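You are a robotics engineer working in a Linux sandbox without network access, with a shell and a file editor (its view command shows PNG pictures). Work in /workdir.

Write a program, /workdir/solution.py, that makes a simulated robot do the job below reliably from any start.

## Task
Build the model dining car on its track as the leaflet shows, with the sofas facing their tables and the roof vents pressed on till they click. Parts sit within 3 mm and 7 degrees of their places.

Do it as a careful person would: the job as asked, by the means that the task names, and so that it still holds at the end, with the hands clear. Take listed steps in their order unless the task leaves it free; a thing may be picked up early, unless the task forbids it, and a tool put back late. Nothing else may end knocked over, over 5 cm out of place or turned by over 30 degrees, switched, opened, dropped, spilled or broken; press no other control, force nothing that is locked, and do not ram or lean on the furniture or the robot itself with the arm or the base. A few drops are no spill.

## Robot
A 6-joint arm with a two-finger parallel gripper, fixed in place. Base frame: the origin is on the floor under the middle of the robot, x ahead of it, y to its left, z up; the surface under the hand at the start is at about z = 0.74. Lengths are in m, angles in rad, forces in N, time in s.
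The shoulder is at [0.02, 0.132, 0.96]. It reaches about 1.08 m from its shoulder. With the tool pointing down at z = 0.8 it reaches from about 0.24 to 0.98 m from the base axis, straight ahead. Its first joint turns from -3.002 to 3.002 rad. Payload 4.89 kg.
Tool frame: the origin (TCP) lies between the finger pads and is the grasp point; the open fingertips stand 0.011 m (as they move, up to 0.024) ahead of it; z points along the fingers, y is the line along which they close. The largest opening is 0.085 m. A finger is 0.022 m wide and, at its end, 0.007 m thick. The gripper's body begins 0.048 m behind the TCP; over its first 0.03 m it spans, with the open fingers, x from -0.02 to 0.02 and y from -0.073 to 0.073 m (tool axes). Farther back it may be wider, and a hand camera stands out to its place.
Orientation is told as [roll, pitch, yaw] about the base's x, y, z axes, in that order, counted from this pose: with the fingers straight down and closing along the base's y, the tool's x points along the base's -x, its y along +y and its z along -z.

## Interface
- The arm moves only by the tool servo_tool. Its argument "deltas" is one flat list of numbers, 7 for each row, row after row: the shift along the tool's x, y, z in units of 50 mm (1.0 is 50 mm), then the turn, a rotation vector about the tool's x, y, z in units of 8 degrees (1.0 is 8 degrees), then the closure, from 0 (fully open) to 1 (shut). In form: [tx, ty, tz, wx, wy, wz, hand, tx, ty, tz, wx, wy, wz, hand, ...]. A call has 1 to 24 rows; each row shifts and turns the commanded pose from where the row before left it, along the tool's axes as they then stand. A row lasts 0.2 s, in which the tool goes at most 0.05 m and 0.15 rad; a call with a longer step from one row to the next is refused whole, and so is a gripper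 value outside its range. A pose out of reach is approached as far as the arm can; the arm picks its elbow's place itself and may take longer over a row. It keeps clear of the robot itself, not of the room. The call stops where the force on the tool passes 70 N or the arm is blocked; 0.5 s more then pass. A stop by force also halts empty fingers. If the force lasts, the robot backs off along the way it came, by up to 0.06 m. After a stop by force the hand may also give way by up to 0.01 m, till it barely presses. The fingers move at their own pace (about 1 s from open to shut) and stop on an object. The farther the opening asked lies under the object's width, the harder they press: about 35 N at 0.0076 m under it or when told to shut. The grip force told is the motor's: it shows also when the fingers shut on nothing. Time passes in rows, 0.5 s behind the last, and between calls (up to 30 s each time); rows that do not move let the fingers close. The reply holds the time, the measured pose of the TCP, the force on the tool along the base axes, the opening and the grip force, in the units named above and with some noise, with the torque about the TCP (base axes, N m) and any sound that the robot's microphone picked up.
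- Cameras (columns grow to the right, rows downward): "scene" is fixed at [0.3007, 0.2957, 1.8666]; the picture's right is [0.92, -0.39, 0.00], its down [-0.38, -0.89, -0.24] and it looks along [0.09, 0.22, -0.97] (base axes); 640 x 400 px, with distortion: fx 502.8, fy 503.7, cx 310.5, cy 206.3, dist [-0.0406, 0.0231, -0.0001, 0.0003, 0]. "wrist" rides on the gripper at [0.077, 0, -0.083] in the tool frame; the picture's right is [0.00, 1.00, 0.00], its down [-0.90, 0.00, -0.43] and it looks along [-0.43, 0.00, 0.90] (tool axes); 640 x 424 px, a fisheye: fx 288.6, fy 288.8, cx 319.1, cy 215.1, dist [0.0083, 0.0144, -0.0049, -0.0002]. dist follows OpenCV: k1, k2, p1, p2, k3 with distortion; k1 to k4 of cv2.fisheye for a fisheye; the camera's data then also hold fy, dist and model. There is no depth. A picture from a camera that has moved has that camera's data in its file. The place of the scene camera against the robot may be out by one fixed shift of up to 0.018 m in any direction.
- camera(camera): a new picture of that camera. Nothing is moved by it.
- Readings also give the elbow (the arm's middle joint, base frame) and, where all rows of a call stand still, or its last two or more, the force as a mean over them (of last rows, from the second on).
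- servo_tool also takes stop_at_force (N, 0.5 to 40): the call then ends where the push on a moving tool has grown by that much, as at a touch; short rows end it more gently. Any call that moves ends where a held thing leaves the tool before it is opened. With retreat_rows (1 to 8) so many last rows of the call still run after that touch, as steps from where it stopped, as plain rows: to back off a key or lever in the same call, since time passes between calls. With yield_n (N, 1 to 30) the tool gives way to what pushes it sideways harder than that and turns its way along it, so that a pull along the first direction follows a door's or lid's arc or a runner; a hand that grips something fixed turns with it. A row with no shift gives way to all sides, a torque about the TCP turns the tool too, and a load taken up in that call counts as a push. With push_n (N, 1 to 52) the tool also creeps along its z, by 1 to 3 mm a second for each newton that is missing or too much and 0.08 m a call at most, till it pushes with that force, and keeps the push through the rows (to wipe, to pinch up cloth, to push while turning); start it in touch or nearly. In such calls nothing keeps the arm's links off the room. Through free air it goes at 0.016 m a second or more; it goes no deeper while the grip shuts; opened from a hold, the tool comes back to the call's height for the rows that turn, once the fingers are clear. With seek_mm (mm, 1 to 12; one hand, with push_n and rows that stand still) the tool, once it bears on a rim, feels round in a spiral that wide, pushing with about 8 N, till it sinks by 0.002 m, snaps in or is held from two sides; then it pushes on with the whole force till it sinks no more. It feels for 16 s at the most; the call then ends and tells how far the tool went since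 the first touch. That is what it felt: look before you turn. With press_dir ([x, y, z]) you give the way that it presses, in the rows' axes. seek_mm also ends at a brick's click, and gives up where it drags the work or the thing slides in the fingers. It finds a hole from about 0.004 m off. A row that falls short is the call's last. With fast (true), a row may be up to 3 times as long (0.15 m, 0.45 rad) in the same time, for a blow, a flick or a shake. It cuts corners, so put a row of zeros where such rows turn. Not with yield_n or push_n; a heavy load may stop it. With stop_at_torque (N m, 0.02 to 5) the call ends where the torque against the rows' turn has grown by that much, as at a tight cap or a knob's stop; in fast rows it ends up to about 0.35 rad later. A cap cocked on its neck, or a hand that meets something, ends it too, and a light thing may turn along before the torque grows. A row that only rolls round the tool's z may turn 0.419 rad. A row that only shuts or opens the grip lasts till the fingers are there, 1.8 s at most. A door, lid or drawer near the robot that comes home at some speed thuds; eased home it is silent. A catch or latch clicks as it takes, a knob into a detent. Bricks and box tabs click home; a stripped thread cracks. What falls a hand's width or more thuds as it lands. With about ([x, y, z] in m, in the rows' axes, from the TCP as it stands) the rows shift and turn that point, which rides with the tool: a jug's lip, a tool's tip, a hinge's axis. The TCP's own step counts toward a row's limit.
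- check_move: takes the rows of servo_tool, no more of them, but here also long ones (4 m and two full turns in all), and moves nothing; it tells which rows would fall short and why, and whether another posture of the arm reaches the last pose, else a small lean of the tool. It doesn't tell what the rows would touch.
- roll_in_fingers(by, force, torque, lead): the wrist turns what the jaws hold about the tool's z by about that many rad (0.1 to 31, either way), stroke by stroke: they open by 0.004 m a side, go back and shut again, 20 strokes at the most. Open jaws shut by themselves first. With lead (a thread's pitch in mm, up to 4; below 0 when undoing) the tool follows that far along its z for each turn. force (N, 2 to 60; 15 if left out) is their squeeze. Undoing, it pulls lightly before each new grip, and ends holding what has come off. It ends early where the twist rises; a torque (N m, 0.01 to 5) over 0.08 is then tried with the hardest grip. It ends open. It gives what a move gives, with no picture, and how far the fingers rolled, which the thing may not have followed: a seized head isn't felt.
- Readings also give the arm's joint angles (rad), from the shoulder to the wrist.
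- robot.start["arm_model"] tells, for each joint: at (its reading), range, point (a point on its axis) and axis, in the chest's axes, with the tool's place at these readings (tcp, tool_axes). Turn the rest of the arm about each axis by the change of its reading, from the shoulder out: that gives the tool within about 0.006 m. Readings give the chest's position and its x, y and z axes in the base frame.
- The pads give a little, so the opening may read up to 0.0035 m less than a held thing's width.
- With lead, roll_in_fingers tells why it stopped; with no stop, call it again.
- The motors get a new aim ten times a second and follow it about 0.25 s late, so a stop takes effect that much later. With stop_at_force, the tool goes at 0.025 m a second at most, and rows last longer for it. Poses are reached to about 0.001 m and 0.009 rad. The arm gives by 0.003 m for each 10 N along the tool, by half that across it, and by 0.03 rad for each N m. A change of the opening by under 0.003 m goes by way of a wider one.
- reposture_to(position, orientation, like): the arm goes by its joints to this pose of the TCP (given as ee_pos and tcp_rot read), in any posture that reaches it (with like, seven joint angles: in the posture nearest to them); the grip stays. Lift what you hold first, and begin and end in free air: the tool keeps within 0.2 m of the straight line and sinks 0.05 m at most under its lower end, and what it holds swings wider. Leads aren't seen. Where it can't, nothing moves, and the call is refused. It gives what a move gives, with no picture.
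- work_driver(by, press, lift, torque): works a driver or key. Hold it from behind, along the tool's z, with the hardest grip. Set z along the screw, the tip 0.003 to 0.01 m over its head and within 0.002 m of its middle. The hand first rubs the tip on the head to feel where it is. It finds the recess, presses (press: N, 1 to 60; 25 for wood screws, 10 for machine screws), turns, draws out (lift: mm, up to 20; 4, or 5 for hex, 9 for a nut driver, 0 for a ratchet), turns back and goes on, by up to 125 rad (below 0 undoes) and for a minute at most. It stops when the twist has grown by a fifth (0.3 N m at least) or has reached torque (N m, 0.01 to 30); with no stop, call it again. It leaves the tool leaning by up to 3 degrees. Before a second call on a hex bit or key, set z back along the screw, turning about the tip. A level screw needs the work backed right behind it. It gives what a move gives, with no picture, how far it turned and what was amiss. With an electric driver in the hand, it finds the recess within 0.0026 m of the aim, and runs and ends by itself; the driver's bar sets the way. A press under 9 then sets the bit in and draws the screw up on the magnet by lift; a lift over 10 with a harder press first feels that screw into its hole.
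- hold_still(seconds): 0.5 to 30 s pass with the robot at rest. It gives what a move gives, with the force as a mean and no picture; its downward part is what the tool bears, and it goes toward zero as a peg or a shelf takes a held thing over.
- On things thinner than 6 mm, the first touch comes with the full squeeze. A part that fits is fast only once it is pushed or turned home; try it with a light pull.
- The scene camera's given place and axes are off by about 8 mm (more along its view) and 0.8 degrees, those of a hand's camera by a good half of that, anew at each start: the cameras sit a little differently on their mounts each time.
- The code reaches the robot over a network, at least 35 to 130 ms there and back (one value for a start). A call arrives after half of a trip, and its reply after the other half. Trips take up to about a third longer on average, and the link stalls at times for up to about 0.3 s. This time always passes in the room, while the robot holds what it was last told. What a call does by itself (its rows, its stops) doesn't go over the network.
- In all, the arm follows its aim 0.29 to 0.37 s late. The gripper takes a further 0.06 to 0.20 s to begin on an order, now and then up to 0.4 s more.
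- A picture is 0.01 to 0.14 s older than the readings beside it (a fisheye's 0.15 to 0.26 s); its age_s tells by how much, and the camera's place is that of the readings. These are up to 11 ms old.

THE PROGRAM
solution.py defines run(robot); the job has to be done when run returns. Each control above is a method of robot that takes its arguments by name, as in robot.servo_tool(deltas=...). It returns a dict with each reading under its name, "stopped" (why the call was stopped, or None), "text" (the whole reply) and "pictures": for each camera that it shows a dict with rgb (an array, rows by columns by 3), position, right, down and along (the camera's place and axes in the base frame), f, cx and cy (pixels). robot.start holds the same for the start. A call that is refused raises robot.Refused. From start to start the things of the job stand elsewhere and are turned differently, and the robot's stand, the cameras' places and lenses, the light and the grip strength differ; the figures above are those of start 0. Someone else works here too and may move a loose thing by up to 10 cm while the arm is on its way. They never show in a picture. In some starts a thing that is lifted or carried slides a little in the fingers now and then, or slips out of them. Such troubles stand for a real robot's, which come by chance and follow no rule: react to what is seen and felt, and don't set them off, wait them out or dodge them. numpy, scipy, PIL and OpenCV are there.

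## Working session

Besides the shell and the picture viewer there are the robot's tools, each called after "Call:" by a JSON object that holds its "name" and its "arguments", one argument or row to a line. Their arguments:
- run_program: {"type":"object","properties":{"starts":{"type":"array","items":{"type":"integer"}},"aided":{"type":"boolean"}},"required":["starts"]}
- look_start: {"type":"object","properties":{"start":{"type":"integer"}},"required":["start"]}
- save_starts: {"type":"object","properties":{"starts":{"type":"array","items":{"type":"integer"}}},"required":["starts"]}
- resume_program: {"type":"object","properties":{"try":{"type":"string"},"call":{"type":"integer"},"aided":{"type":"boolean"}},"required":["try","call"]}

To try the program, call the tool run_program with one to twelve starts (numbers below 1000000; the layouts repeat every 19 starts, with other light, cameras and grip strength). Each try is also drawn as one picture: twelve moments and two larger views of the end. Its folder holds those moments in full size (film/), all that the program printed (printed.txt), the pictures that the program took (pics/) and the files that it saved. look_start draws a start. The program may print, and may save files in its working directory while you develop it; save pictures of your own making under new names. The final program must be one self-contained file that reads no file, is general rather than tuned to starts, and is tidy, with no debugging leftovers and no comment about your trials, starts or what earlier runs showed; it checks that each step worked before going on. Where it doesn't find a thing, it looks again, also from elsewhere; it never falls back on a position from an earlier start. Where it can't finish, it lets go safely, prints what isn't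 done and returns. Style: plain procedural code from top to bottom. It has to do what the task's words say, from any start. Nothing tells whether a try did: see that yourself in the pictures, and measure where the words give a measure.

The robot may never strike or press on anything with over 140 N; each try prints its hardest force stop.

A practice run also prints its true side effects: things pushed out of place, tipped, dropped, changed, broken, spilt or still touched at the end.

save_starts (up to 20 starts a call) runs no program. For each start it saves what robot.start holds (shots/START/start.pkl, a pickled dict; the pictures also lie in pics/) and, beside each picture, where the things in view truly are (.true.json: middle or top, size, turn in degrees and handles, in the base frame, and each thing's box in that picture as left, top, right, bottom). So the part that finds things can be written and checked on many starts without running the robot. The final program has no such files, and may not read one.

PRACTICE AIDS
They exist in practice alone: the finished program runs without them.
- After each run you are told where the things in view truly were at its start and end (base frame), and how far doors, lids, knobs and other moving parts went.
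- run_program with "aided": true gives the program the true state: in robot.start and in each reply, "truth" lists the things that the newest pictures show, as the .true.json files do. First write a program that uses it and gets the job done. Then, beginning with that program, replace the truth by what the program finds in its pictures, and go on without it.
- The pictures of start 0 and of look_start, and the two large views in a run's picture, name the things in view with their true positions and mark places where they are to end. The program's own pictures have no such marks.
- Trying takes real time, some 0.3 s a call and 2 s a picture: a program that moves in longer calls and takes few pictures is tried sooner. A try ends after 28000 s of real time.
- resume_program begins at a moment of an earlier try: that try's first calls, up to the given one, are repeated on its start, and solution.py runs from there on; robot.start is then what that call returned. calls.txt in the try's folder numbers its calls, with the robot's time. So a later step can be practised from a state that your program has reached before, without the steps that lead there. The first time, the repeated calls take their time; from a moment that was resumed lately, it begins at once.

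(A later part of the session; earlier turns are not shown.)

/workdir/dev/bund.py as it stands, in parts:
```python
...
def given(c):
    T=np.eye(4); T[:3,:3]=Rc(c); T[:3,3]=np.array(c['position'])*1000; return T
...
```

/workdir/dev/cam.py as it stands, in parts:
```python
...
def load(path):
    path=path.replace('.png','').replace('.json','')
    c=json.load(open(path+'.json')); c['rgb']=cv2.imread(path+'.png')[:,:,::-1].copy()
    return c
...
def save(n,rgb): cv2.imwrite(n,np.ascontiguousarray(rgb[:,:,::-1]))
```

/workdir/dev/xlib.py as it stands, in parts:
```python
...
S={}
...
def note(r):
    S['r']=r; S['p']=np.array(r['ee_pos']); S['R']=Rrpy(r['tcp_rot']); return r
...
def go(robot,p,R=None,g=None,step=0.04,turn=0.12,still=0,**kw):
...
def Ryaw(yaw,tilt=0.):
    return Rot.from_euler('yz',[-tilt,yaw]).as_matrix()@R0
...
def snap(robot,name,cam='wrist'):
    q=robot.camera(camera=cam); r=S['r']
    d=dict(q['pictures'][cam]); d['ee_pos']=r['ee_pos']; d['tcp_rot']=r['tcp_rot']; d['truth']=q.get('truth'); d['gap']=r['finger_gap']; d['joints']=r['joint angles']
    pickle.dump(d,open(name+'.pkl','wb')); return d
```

View /tmp/a.png

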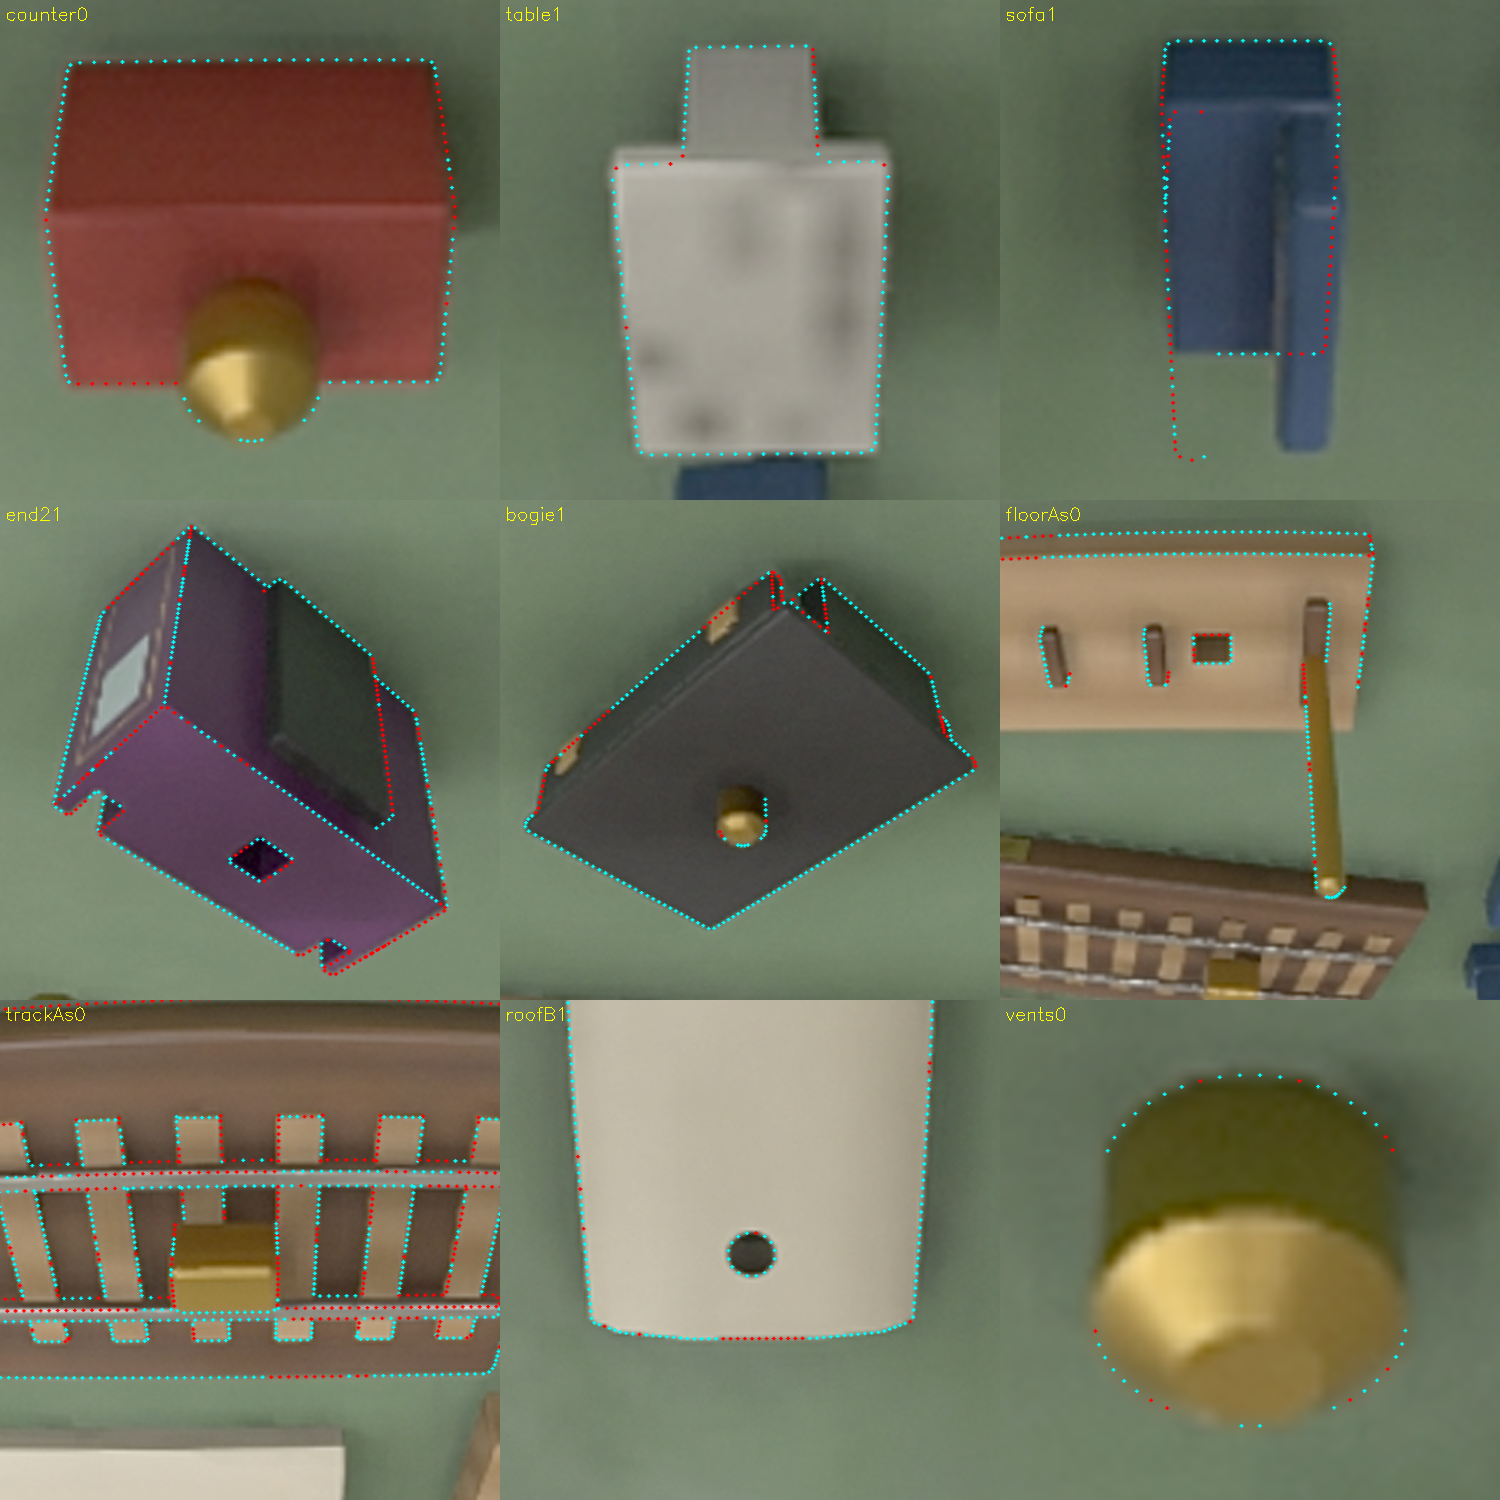

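```bash
cd /workdir/dev
cat > x1.py <<'EOF'
def run(robot):
    note(robot.start)
    def show(t):
        r=S['r']; print(t.ljust(10),np.round(S['p']*1000,1),r['tcp_rot'],'F',r['wrist_force'],r.get('mean force'),'M',r['moment'],'gap',r['finger_gap'],r['grasp_force'],r['stopped'],r['clock'])
    def fine(p,R,tol=0.0004,n=8):
        for i in range(n):
            go(robot,p,R)
            if np.abs(S['p']-p).max()<tol and Rot.from_matrix(S['R']@R.T).magnitude()<0.007: break
    def grip(g): 
        S['g']=g; return note(robot.servo_tool(deltas=[0,0,0,0,0,0,g]))
    R=Ryaw(0.0); P=np.array([0.80,0.02,0.80])
    go(robot,[0.8,0.02,1.0],R); go(robot,P,R)
    for k,g in enumerate((0,0.15,0.32,0.46,0.58,0.8,0.93,1.0)):
        grip(g); show('grip%.2f'%g); snap(robot,f'fing{k}')
        ext=0.011+0.014*np.sin(g*np.pi/2)
        go(robot,[0.8,0.02,0.74+ext+0.004],R)
        go(robot,[0.8,0.02,0.74+ext-0.006],R,step=0.0005,stop_at_force=2); show('touch'); 
        if k==0: print(S['r']['text'])
        note(robot.hold_still(seconds=0.5)); show('hold')
        go(robot,P,R)
    grip(0.25)
    go(robot,[0.8,0.1,0.88]); a=np.radians(-70.94); R=Ryaw(a); B=np.array([0.85651,0.30206,0.7715])
    go(robot,B+[0,0,0.1],R); fine(B+[0,0,0.04],R); go(robot,B,R); fine(B,R); show('at'); snap(robot,'hb0')
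    grip(1.0); show('closed'); snap(robot,'hb1'); print(S['r']['text'])
    off=S['R'].T@(np.array([0.85651,0.30206,0.74])-S['p']); print(off)
    go(robot,B+[0,0,0.06],R); note(robot.hold_still(seconds=1)); show('lifted'); snap(robot,'hb2')
    a=np.radians(-45); R=Ryaw(a); T=np.array([0.47066+0.112*np.cos(a),0.47054+0.112*np.sin(a),0.761])
    off[1]=0; G=T-R@off
    go(robot,G+[0,0,0.04],R); fine(G+[0,0,0.012],R); show('hover'); print(G); snap(robot,'hb3')
    for i in range(10):
        go(robot,G+[0,0,0.010-0.0015*i],R,still=2); show('down')
        if S['r']['mean force'][2]>3: break
    print(S['r']['text']); snap(robot,'hb4')
    grip(0.25); show('open'); go(robot,G+[0,0,0.04],R); snap(robot,'hb5')
EOF
cat xlib.py x1.py > ../solution.py
```

```text
(no output)
```

Call:
{"name": "run_program", "arguments": {
  "starts": [0],
  "aided": true
}}

```text
start 0: the program ran to its end; ended at 102 s after 84 calls; force stops 0; side effects: none; picture: runs/008_start0/film.png
truly, at the start (base frame, m): bogie middle [0.188, 0.695, 0.755], turned 7.0 degrees; bogie middle [0.856, 0.302, 0.755], turned -71.0 degrees; carriage floor middle [0.405, 0.365, 0.781], turned 146.0 degrees; model sofa middle [0.309, 0.634, 0.754], turned -124.0 degrees; model sofa middle [0.286, 0.58, 0.754], turned 147.0 degrees; model sofa middle [0.622, 0.254, 0.754], turned -11.0 degrees; model sofa middle [0.657, 0.317, 0.754], turned 159.0 degrees; model table middle [0.378, 0.847, 0.75], turned -158.0 degrees; model table middle [0.251, 0.534, 0.75], turned 142.0 degrees; model counter middle [0.065, 0.66, 0.759], turned 31.0 degrees; carriage end middle [0.598, 0.154, 0.765], turned 78.0 degrees; carriage end middle [0.7, 0.21, 0.765], turned 175.0 degrees; window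 wall middle [0.304, 0.757, 0.771], turned -45.0 degrees; window wall middle [0.339, 0.792, 0.771], turned -45.0 degrees; carriage roof middle [0.559, 0.544, 0.748], turned -44.0 degrees; roof vent middle [0.673, 0.536, 0.747], turned -158.0 degrees
truly, at the end (base frame, m): bogie middle [0.188, 0.695, 0.755], turned 7.0 degrees; bogie middle [0.55, 0.391, 0.776], turned -45.0 degrees; carriage floor middle [0.405, 0.365, 0.781], turned 146.0 degrees; model sofa middle [0.309, 0.634, 0.754], turned -124.0 degrees; model sofa middle [0.286, 0.58, 0.754], turned 147.0 degrees; model sofa middle [0.622, 0.254, 0.754], turned -11.0 degrees; model sofa middle [0.657, 0.317, 0.754], turned 159.0 degrees; model table middle [0.378, 0.847, 0.75], turned -158.0 degrees; model table middle [0.251, 0.534, 0.75], turned 142.0 degrees; model counter middle [0.065, 0.66, 0.759], turned 31.0 degrees; carriage end middle [0.598, 0.154, 0.765], turned 78.0 degrees; carriage end middle [0.7, 0.21, 0.765], turned 175.0 degrees; window wall middle [0.304, 0.757, 0.771], turned -45.0 degrees; window wall middle [0.339, 0.792, 0.771], turned -45.0 degrees; carriage roof middle [0.559, 0.544, 0.748], turned -44.0 degrees; roof vent middle [0.673, 0.536, 0.747], turned -158.0 degrees
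nger_gap: 0.0461
grasp_force: 33.9
joint angles: [0.204, 1.086, 0.0, 0.86, 1.946, 1.567, 1.442]
elbow: [0.4272, 0.0829, 1.1558]
joints allow a turn about the tool's z of: [1.571, -4.363]
chest position: [0.0001, 0.0001, 0.96]
chest axes: [[1.0, 0.0, 0.0], [0.0, 1.0, 0.0], [0.0, 0.0, 1.0]]
[-0.0008  0.0011  0.032 ]
lifted     [858.6 302.5 830.8] [0.0, 0.004, -1.237] F [0.1, -0.4, -0.3] [0.33, -0.36, -0.45] M [-0.01, 0.01, 0.0] gap 0.0461 33.9 None 79.8
hover      [549.4 391.8 805.2] [0.0, 0.001, -0.784] F [-0.1, 0.4, -0.8] None M [0.01, 0.01, -0.02] gap 0.0461 34.1 None 86.3
[0.5493 0.3919 0.793 ]
down       [549.5 391.8 803.1] [0.0, 0.001, -0.784] F [-0.4, 0.1, -0.1] [-0.12, -0.05, -0.59] M [-0.02, -0.01, 0.04] gap 0.0461 34.3 None 87.8
down       [549.  392.1 801. ] [0.0, 0.001, -0.784] F [0.1, 0.2, 0.1] [-0.19, -0.15, -0.33] M [-0.01, 0.0, 0.0] gap 0.0461 33.4 None 89.1
down       [549.  392.  800.1] [0.003, -0.007, -0.784] F [-0.5, -0.6, -0.3] [0.22, -0.25, -0.27] M [0.02, -0.01, -0.01] gap 0.0461 33.8 None 90.5
down       [549.6 391.7 799.2] [-0.002, 0.004, -0.783] F [-0.9, -0.4, 1.6] [-1.2, -0.41, 2.16] M [-0.01, 0.06, 0.0] gap 0.0461 34.2 None 91.8
down       [549.6 391.6 795.6] [0.0, 0.002, -0.783] F [0.3, 0.2, -1.1] [-0.2, 0.08, -0.51] M [0.01, 0.01, 0.01] gap 0.0461 34.0 None 93.2
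down       [549.6 391.8 795.5] [-0.004, 0.002, -0.792] F [-2.1, -3.0, -0.4] [-1.8, -2.35, 0.3] M [-0.05, 0.07, 0.06] gap 0.0461 34.0 None 94.5
down       [549.2 391.9 794.6] [0.003, -0.004, -0.784] F [-2.0, -2.6, 0.3] [-1.8, -2.31, 0.5] M [-0.1, 0.07, -0.01] gap 0.0461 34.2 None 95.8
down       [549.  391.9 793.4] [0.007, -0.002, -0.784] F [-1.0, -0.9, 1.0] [-0.61, -0.35, 1.41] M [0.01, 0.07, -0.03] gap 0.0461 33.8 None 97.2
down       [549.3 392.  793.2] [-0.002, 0.003, -0.784] F [-1.8, -1.0, 7.4] [-2.11, -1.77, 7.25] M [0.02, -0.06, -0.04] gap 0.0461 34.4 None 98.5
clock: 98.5
ee_pos: [0.5493, 0.392, 0.7932]
tcp_rot: [-0.002, 0.003, -0.784]
wrist_force: [-1.8, -1.0, 7.4]
mean force: [-2.11, -1.77, 7.25]
moment: [0.02, -0.06, -0.04]
finger_gap: 0.0461
grasp_force: 34.4
joint angles: [0.459, 0.59, 0.0, 1.768, 2.354, 1.569, 1.243]
elbow: [0.2715, 0.1116, 1.3149]
joints allow a turn about the tool's z of: [1.745, -4.189]
chest position: [-0.0001, 0.0, 0.96]
chest axes: [[1.0, 0.0, 0.0002], [0.0, 1.0, 0.0001], [-0.0002, -0.0001, 1.0]]
open       [549.3 392.  793.3] [-0.005, 0.003, -0.784] F [0.2, 0.3, 0.1] [-0.09, 0.05, 0.1] M [-0.02, 0.01, -0.01] gap 0.0639 0.1 None 100.9
```

```bash
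cd /workdir; grep -v -E '^(chest|elbow|joint)' runs/008_start0/printed.txt | head -48
```

```text
grip0.00   [800.1  20.5 800.1] [0.0, 0.0, 0.0] F [0.5, 0.9, -0.6] [0.09, 0.08, -0.05] M [0.01, 0.01, 0.01] gap 0.0851 0.0 None 6.0
STOP stopped in row 11: the force on the tool changed by as much as was asked; the commanded pose now lies on the row's line, as far along as the tool got
touch      [799.1  20.2 750.7] [0.0, 0.0, 0.0] F [1.1, 0.1, -0.2] None M [0.01, 0.01, 0.03] gap 0.0851 0.1 stopped in row 11: the force on the tool changed by as much as was asked; the commanded pose now lies on the row's line, as far along as the tool got 10.2
clock: 10.2
ee_pos: [0.7991, 0.0202, 0.7507]
tcp_rot: [0.0, 0.0, 0.0]
wrist_force: [1.1, 0.1, -0.2]
moment: [0.01, 0.01, 0.03]
finger_gap: 0.0851
grasp_force: 0.1
stopped in row 11: the force on the tool changed by as much as was asked; the commanded pose now lies on the row's line, as far along as the tool got
hold       [799.1  20.2 750.7] [0.0, 0.0, 0.0] F [0.2, 0.7, 0.1] [0.19, 0.29, 0.04] M [0.02, -0.03, 0.01] gap 0.0851 0.0 None 11.3
grip0.15   [800.2  20.5 799.1] [0.0, 0.0, 0.0] F [0.1, -0.2, -0.5] [-0.01, 0.04, -0.05] M [0.02, 0.02, 0.01] gap 0.0724 0.1 None 13.8
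STOP stopped in row 11: the force on the tool changed by as much as was asked; the commanded pose now lies on the row's line, as far along as the tool got
touch      [800.3  18.8 755.5] [0.0, 0.0, 0.0] F [0.1, -0.8, -0.6] None M [0.03, 0.0, -0.01] gap 0.0724 0.2 stopped in row 11: the force on the tool changed by as much as was asked; the commanded pose now lies on the row's line, as far along as the tool got 17.9
hold       [800.3  18.8 755.5] [0.0, 0.0, 0.0] F [0.4, -0.2, -0.1] [0.37, 0.3, -0.01] M [0.01, -0.04, 0.0] gap 0.0724 0.0 None 19.0
grip0.32   [799.4  19.2 800.3] [0.0, 0.0, 0.0] F [0.5, 0.4, -0.4] [-0.06, -0.08, 0.06] M [-0.02, 0.03, 0.01] gap 0.0581 0.2 None 21.3
STOP stopped in row 7: the force on the tool changed by as much as was asked; the commanded pose now lies on the row's line, as far along as the tool got
touch      [799.7  20.6 759.5] [0.0, 0.0, 0.0] F [0.1, 0.4, 1.0] None M [0.01, 0.01, 0.0] gap 0.0581 0.0 stopped in row 7: the force on the tool changed by as much as was asked; the commanded pose now lies on the row's line, as far along as the tool got 24.4
hold       [799.7  20.6 759.5] [0.0, 0.0, 0.0] F [-0.1, -0.9, 0.3] [0.06, 0.17, 0.29] M [0.0, -0.02, -0.01] gap 0.0581 0.1 None 25.5
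grip0.46   [800.7  20.4 800.1] [0.0, 0.0, 0.0] F [0.2, 0.4, 0.2] [-0.11, -0.1, -0.24] M [0.02, -0.04, -0.01] gap 0.0465 0.0 None 28.0
STOP stopped in row 8: the force on the tool changed by as much as was asked; the commanded pose now lies on the row's line, as far along as the tool got
touch      [800.3  19.3 761.5] [0.0, 0.0, 0.0] F [-1.1, 0.1, 0.2] None M [-0.03, -0.01, 0.01] gap 0.0465 0.0 stopped in row 8: the force on the tool changed by as much as was asked; the commanded pose now lies on the row's line, as far along as the tool got 31.3
hold       [800.3  19.4 761.5] [0.0, 0.0, 0.0] F [-0.5, 0.9, -0.2] [0.03, -0.26, 0.03] M [-0.01, 0.01, -0.01] gap 0.0465 0.1 None 32.5
grip0.58   [799.6  22.  800.2] [0.0, 0.0, 0.0] F [-0.1, -0.2, -0.4] [-0.04, 0.23, 0.18] M [0.02, -0.01, -0.01] gap 0.0363 0.0 None 34.7
STOP stopped in row 10: the force on the tool changed by as much as was asked; the commanded pose now lies on the row's line, as far along as the tool got
touch      [799.9  18.4 762.9] [0.0, 0.0, 0.0] F [0.2, 0.3, 0.4] None M [0.04, -0.01, -0.01] gap 0.0363 0.0 stopped in row 10: the force on the tool changed by as much as was asked; the commanded pose now lies on the row's line, as far along as the tool got 38.4
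hold       [800.   18.4 762.9] [0.0, 0.0, 0.0] F [0.2, -0.3, 0.3] [0.2, -0.22, -0.01] M [-0.01, 0.02, -0.01] gap 0.0363 0.1 None 39.5
grip0.80   [800.4  19.3 799.8] [0.0, -0.002, 0.0] F [-0.1, -0.3, -0.2] [0.1, 0.09, 0.06] M [0.02, -0.02, 0.0] gap 0.0169 0.0 None 41.8
STOP stopped in row 12: the force on the tool changed by as much as was asked; the commanded pose now lies on the row's line, as far along as the tool got
touch      [799.3  20.  764.2] [0.0, 0.0, 0.0] F [0.1, -0.7, 0.2] None M [0.02, 0.01, -0.06] gap 0.0169 0.0 stopped in row 12: the force on the tool changed by as much as was asked; the commanded pose now lies on the row's line, as far along as the tool got 45.9
hold       [799.3  20.  764.2] [0.0, -0.002, 0.0] F [-0.3, 0.2, 0.5] [0.18, 0.14, 0.06] M [0.0, 0.0, 0.01] gap 0.0169 0.1 None 47.0
grip0.93   [800.4  19.5 800.6] [0.0, -0.002, 0.0] F [0.3, -0.1, -0.5] [-0.05, -0.09, -0.2] M [0.01, 0.02, 0.0] gap 0.0067 0.0 None 49.0
STOP stopped in row 11: the force on the tool changed by as much as was asked; the commanded pose now lies on the row's line, as far along as the tool got
touch      [799.1  21.2 764.2] [0.0, 0.007, 0.0] F [0.0, 0.8, 1.1] None M [-0.02, 0.01, -0.03] gap 0.0067 0.0 stopped in row 11: the force on the tool changed by as much as was asked; the commanded pose now lies on the row's line, as far along as the tool got 53.0
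hold       [799.1  21.2 764.2] [0.0, 0.007, 0.0] F [0.3, 0.6, 0.0] [0.09, 0.0, 0.18] M [0.0, -0.02, 0.03] gap 0.0067 0.1 None 54.1
grip1.00   [798.7  18.9 799.7] [-0.004, -0.002, 0.0] F [-0.2, 0.5, -0.6] [-0.11, -0.16, -0.21] M [0.03, 0.02, -0.01] gap 0.0001 28.2 None 56.2
STOP stopped in row 12: the force on the tool changed by as much as was asked; the commanded pose now lies on the row's line, as far along as the tool got
touch      [801.1  20.2 763.9] [0.003, -0.005, 0.0] F [-0.7, 0.3, -0.5] None M [0.01, 0.01, 0.0] gap 0.0001 28.0 stopped in row 12: the force on the tool changed by as much as was asked; the commanded pose now lies on the row's line, as far along as the tool got 60.3
hold       [801.2  20.2 764. ] [0.005, -0.005, 0.0] F [-1.4, 0.6, -0.1] [-0.04, -0.02, 0.17] M [-0.02, 0.0, 0.03] gap 0.0001 27.4 None 61.4
at         [856.2 302.2 771.3] [0.0, 0.004, -1.237] F [-0.2, -0.6, 0.6] None M [0.05, -0.02, 0.0] gap 0.064 0.1 None 74.8
closed     [855.3 302.3 772. ] [0.0, 0.004, -1.237] F [-0.1, 0.6, 0.2] [0.04, 0.21, 0.04] M [0.02, 0.0, -0.02] gap 0.0461 33.9 None 76.9
clock: 76.9
ee_pos: [0.8553, 0.3023, 0.772]
tcp_rot: [0.0, 0.004, -1.237]
wrist_force: [-0.1, 0.6, 0.2]
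mean force: [0.04, 0.21, 0.04]
moment: [0.02, 0.0, -0.02]
```

```bash
cd /workdir/dev; python3 -c "
from cam import *
L=lambda n: (255*(pickle.load(open(f'../runs/008_start0/{n}.pkl','rb'))['rgb']/255.)**.6).astype(np.uint8)
a=[L(n) for n in ('fing0','fing2','fing4','fing6','hb2','hb3')]
save('/tmp/a.png',cv2.resize(np.vstack([np.hstack(a[i:i+2]) for i in (0,2,4)]),None,fx=1.25,fy=1.25,interpolation=cv2.INTER_CUBIC))
"
```

```text
(no output)
```

View /tmp/a.png

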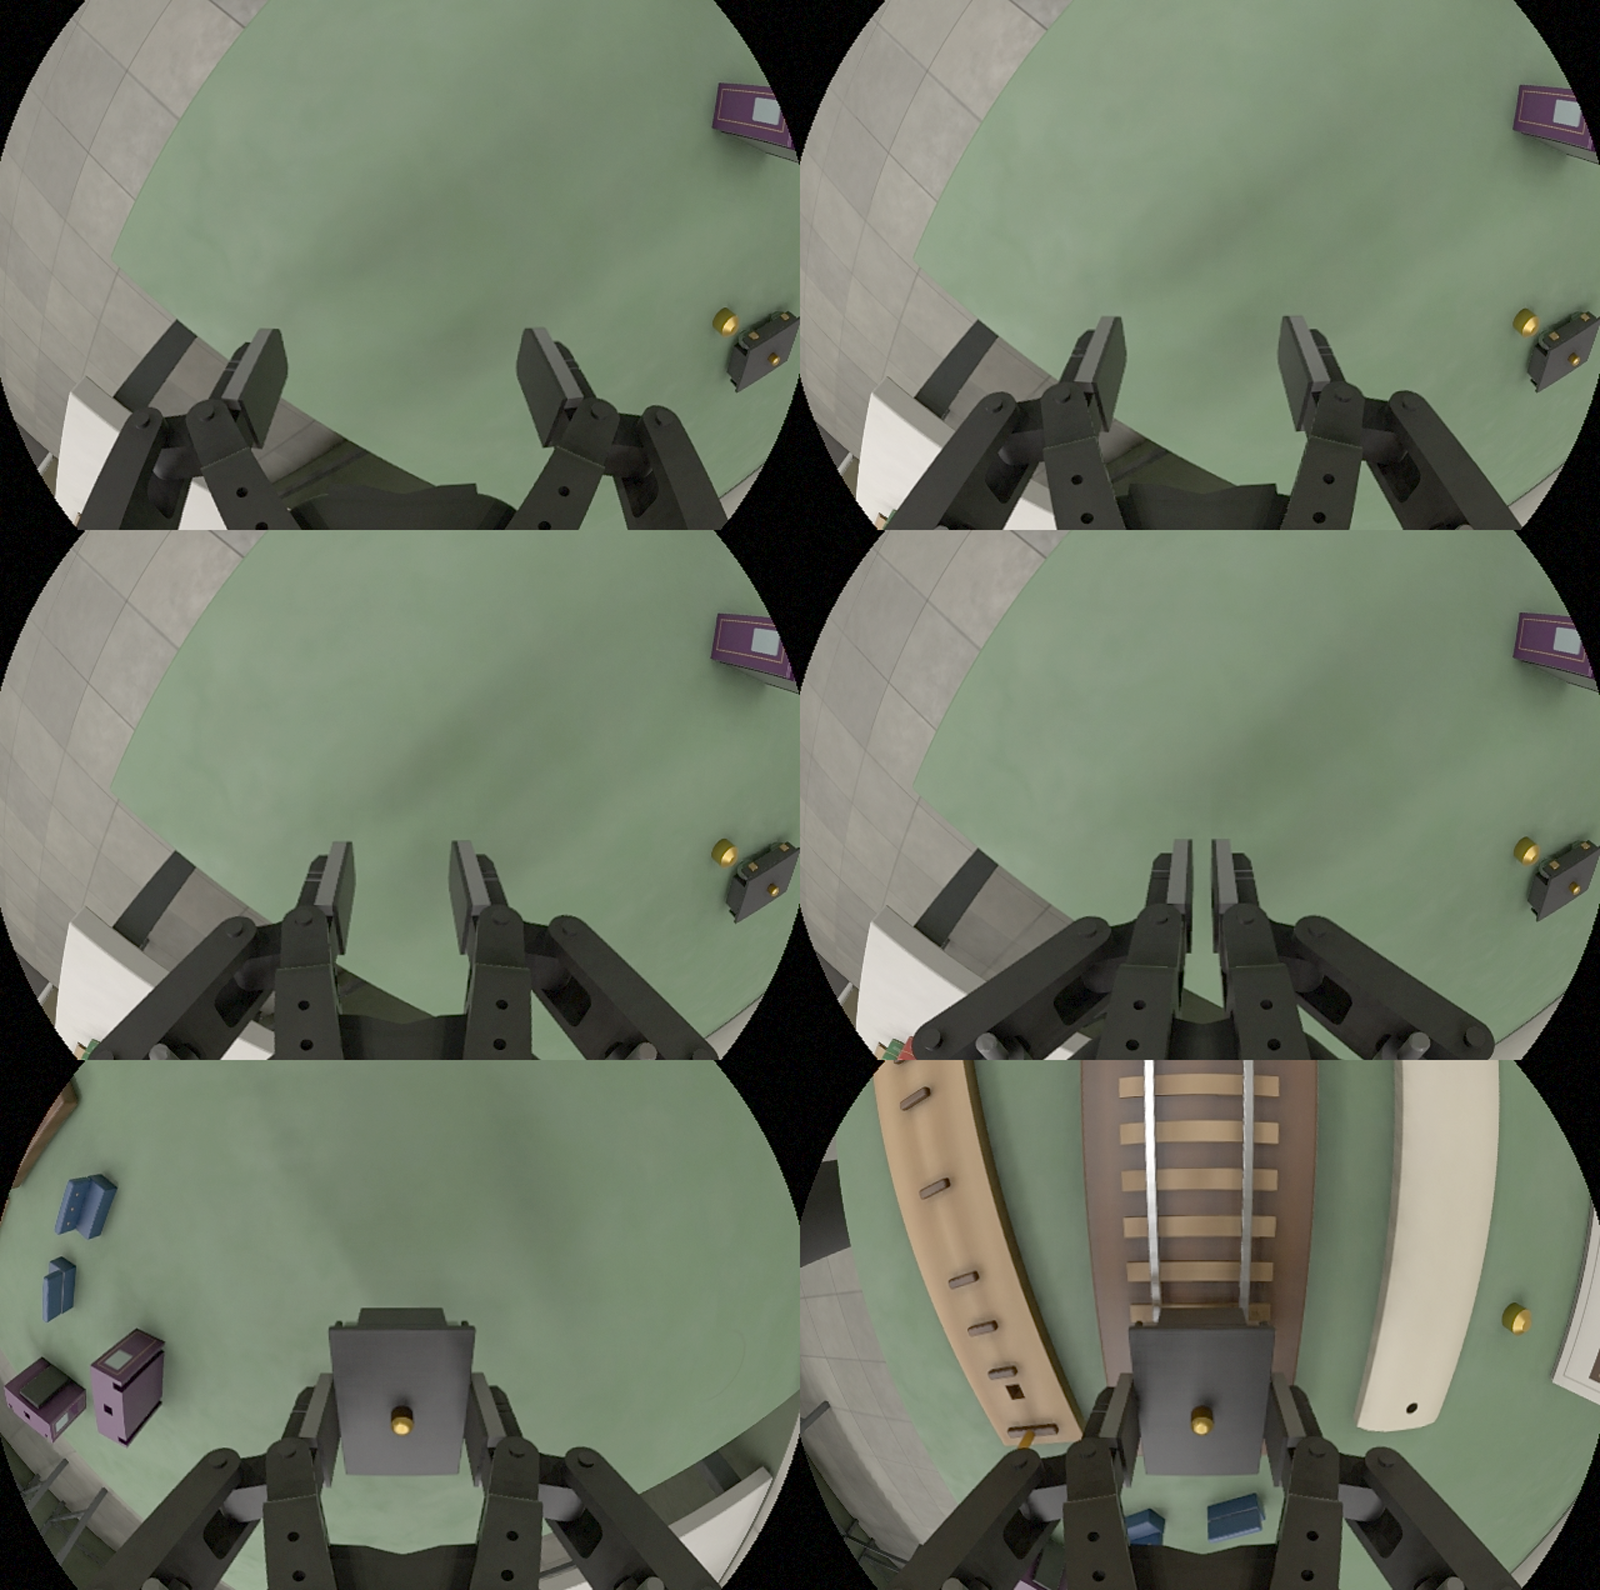

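```bash
cd /workdir; ls; ls dev runs; cat dev/cam.py; cat dev/xlib.py; cat dev/x1.py
```

```text
dev
pics
runs
shots
solution.py
start0
dev:
P1.pkl
P2.pkl
bund.py
cam.py
g1.py
g2.py
g3.py
g4.py
leafmos.py
v1.py
v2.py
x1.py
xlib.py

runs:
002_start13
003_start0
004_start0
005_start0
006_start0
007_start0
008_start0
import numpy as np, cv2, json, pickle
from scipy.spatial.transform import Rotation as Rot
np.set_printoptions(precision=4,suppress=True,linewidth=200)
def load(path):
    path=path.replace('.png','').replace('.json','')
    c=json.load(open(path+'.json')); c['rgb']=cv2.imread(path+'.png')[:,:,::-1].copy()
    return c
def Rc(c):
    M=np.array([c['right'],c['down'],c['along']],float).T
    u,_,vt=np.linalg.svd(M); return u@vt
def proj(c,P):
    P=np.atleast_2d(P); q=(P-np.array(c['position']))@Rc(c); k=c['dist']
    if c['model']=='fisheye':
        r=np.hypot(q[:,0],q[:,1])+1e-12; t=np.arctan2(r,q[:,2]); t2=t*t
        d=t*(1+t2*(k[0]+t2*(k[1]+t2*(k[2]+t2*k[3]))))/r
        x,y=q[:,0]*d,q[:,1]*d
    else:
        a,b=q[:,0]/q[:,2],q[:,1]/q[:,2]; r2=a*a+b*b; g=1+r2*(k[0]+r2*(k[1]+r2*k[4]))
        x=a*g+2*k[2]*a*b+k[3]*(r2+2*a*a); y=b*g+k[2]*(r2+2*b*b)+2*k[3]*a*b
    return np.c_[c['f']*x+c['cx'],c['fy']*y+c['cy']]
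def rays(c,uv):
    uv=np.atleast_2d(uv).astype(float); k=c['dist']
    x=(uv[:,0]-c['cx'])/c['f']; y=(uv[:,1]-c['cy'])/c['fy']
    if c['model']=='fisheye':
        d=np.hypot(x,y)+1e-12; t=d.copy()
        for _ in range(10):
            t2=t*t; t=d/(1+t2*(k[0]+t2*(k[1]+t2*(k[2]+t2*k[3]))))
        q=np.c_[x/d*np.sin(t),y/d*np.sin(t),np.cos(t)]
    else:
        a,b=x.copy(),y.copy()
        for _ in range(10):
            r2=a*a+b*b; g=1+r2*(k[0]+r2*(k[1]+r2*k[4]))
            a,b=(x-2*k[2]*a*b-k[3]*(r2+2*a*a))/g,(y-k[2]*(r2+2*b*b)-2*k[3]*a*b)/g
        q=np.c_[a,b,np.ones_like(a)]; q/=np.linalg.norm(q,axis=1)[:,None]
    return q@Rc(c).T
def onz(c,uv,z):
    d=rays(c,uv); o=np.array(c['position']); return o+d*((z-o[2])/d[:,2])[:,None]
def pinhole(c,target,half,size=700,up=None):
    """virtual pinhole view centred on a 3D target; half = half width (m) at the target"""
    o=np.array(c['position']); a=np.array(target)-o; D=np.linalg.norm(a); a/=D
    dn=np.array(c['down']) if up is None else -np.array(up,float); r=np.cross(dn,a); r/=np.linalg.norm(r); dn=np.cross(a,r)
    g=np.linspace(-half,half,size); X,Y=np.meshgrid(g,g)
    P=np.array(target)+X[...,None]*r+Y[...,None]*dn
    uv=proj(c,P.reshape(-1,3)).reshape(size,size,2).astype(np.float32)
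    return cv2.remap(c['rgb'],uv[...,0],uv[...,1],cv2.INTER_CUBIC)
def save(n,rgb): cv2.imwrite(n,np.ascontiguousarray(rgb[:,:,::-1]))
import numpy as np, pickle, cv2
from scipy.spatial.transform import Rotation as Rot
np.set_printoptions(precision=4,suppress=True,linewidth=200)
R0=np.diag([-1.,1,-1])
S={}
def Rrpy(r): return Rot.from_euler('xyz',r).as_matrix()@R0
def note(r):
    S['r']=r; S['p']=np.array(r['ee_pos']); S['R']=Rrpy(r['tcp_rot']); return r
def rows(p0,Ra,p1,Rb,g,step=0.04,turn=0.12,n=None):
    w=Rot.from_matrix(Ra.T@Rb).as_rotvec()
    if n is None: n=int(max(1,np.ceil(np.linalg.norm(p1-p0)/step),np.ceil(np.linalg.norm(w)/turn)))
    out=[]; R=Ra.copy(); dR=Rot.from_rotvec(w/n).as_matrix()
    for i in range(n):
        out.append([*(R.T@(p1-p0)/n/0.05),*(w/n/np.radians(8)),g]); R=R@dR
    return out
def go(robot,p,R=None,g=None,step=0.04,turn=0.12,still=0,**kw):
    if R is None: R=S['R']
    if g is None: g=S.get('g',0.)
    S['g']=g
    rr=rows(S['p'],S['R'],np.array(p,float),R,g,step,turn)+[[0]*6+[g]]*still
    for i in range(0,len(rr),24):
        r=note(robot.servo_tool(deltas=[float(x) for row in rr[i:i+24] for x in row],**kw))
        if r['stopped']: print('STOP',r['stopped']); break
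    return r
def Ryaw(yaw,tilt=0.):
    return Rot.from_euler('yz',[-tilt,yaw]).as_matrix()@R0
def view(robot,target,dist,yaw,tilt=0.,off=0.):
    """camera looks at target from dist; off: angle of the target above the optical axis"""
    R=Ryaw(yaw,tilt); a=np.radians(25.45)-off
    d=R@np.array([-np.sin(a),0,np.cos(a)])
    cam=np.array(target)-d*dist
    return cam-R@np.array([0.077,0,-0.083]),R
def snap(robot,name,cam='wrist'):
    q=robot.camera(camera=cam); r=S['r']
    d=dict(q['pictures'][cam]); d['ee_pos']=r['ee_pos']; d['tcp_rot']=r['tcp_rot']; d['truth']=q.get('truth'); d['gap']=r['finger_gap']; d['joints']=r['joint angles']
    pickle.dump(d,open(name+'.pkl','wb')); return d
def run(robot):
    note(robot.start)
    def show(t):
        r=S['r']; print(t.ljust(10),np.round(S['p']*1000,1),r['tcp_rot'],'F',r['wrist_force'],r.get('mean force'),'M',r['moment'],'gap',r['finger_gap'],r['grasp_force'],r['stopped'],r['clock'])
    def fine(p,R,tol=0.0004,n=8):
        for i in range(n):
            go(robot,p,R)
            if np.abs(S['p']-p).max()<tol and Rot.from_matrix(S['R']@R.T).magnitude()<0.007: break
    def grip(g): 
        S['g']=g; return note(robot.servo_tool(deltas=[0,0,0,0,0,0,g]))
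    R=Ryaw(0.0); P=np.array([0.80,0.02,0.80])
    go(robot,[0.8,0.02,1.0],R); go(robot,P,R)
    for k,g in enumerate((0,0.15,0.32,0.46,0.58,0.8,0.93,1.0)):
        grip(g); show('grip%.2f'%g); snap(robot,f'fing{k}')
        ext=0.011+0.014*np.sin(g*np.pi/2)
        go(robot,[0.8,0.02,0.74+ext+0.004],R)
        go(robot,[0.8,0.02,0.74+ext-0.006],R,step=0.0005,stop_at_force=2); show('touch'); 
        if k==0: print(S['r']['text'])
        note(robot.hold_still(seconds=0.5)); show('hold')
        go(robot,P,R)
    grip(0.25)
    go(robot,[0.8,0.1,0.88]); a=np.radians(-70.94); R=Ryaw(a); B=np.array([0.85651,0.30206,0.7715])
    go(robot,B+[0,0,0.1],R); fine(B+[0,0,0.04],R); go(robot,B,R); fine(B,R); show('at'); snap(robot,'hb0')
    grip(1.0); show('closed'); snap(robot,'hb1'); print(S['r']['text'])
    off=S['R'].T@(np.array([0.85651,0.30206,0.74])-S['p']); print(off)
    go(robot,B+[0,0,0.06],R); note(robot.hold_still(seconds=1)); show('lifted'); snap(robot,'hb2')
    a=np.radians(-45); R=Ryaw(a); T=np.array([0.47066+0.112*np.cos(a),0.47054+0.112*np.sin(a),0.761])
    off[1]=0; G=T-R@off
    go(robot,G+[0,0,0.04],R); fine(G+[0,0,0.012],R); show('hover'); print(G); snap(robot,'hb3')
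    for i in range(10):
        go(robot,G+[0,0,0.010-0.0015*i],R,still=2); show('down')
        if S['r']['mean force'][2]>3: break
    print(S['r']['text']); snap(robot,'hb4')
    grip(0.25); show('open'); go(robot,G+[0,0,0.04],R); snap(robot,'hb5')
```

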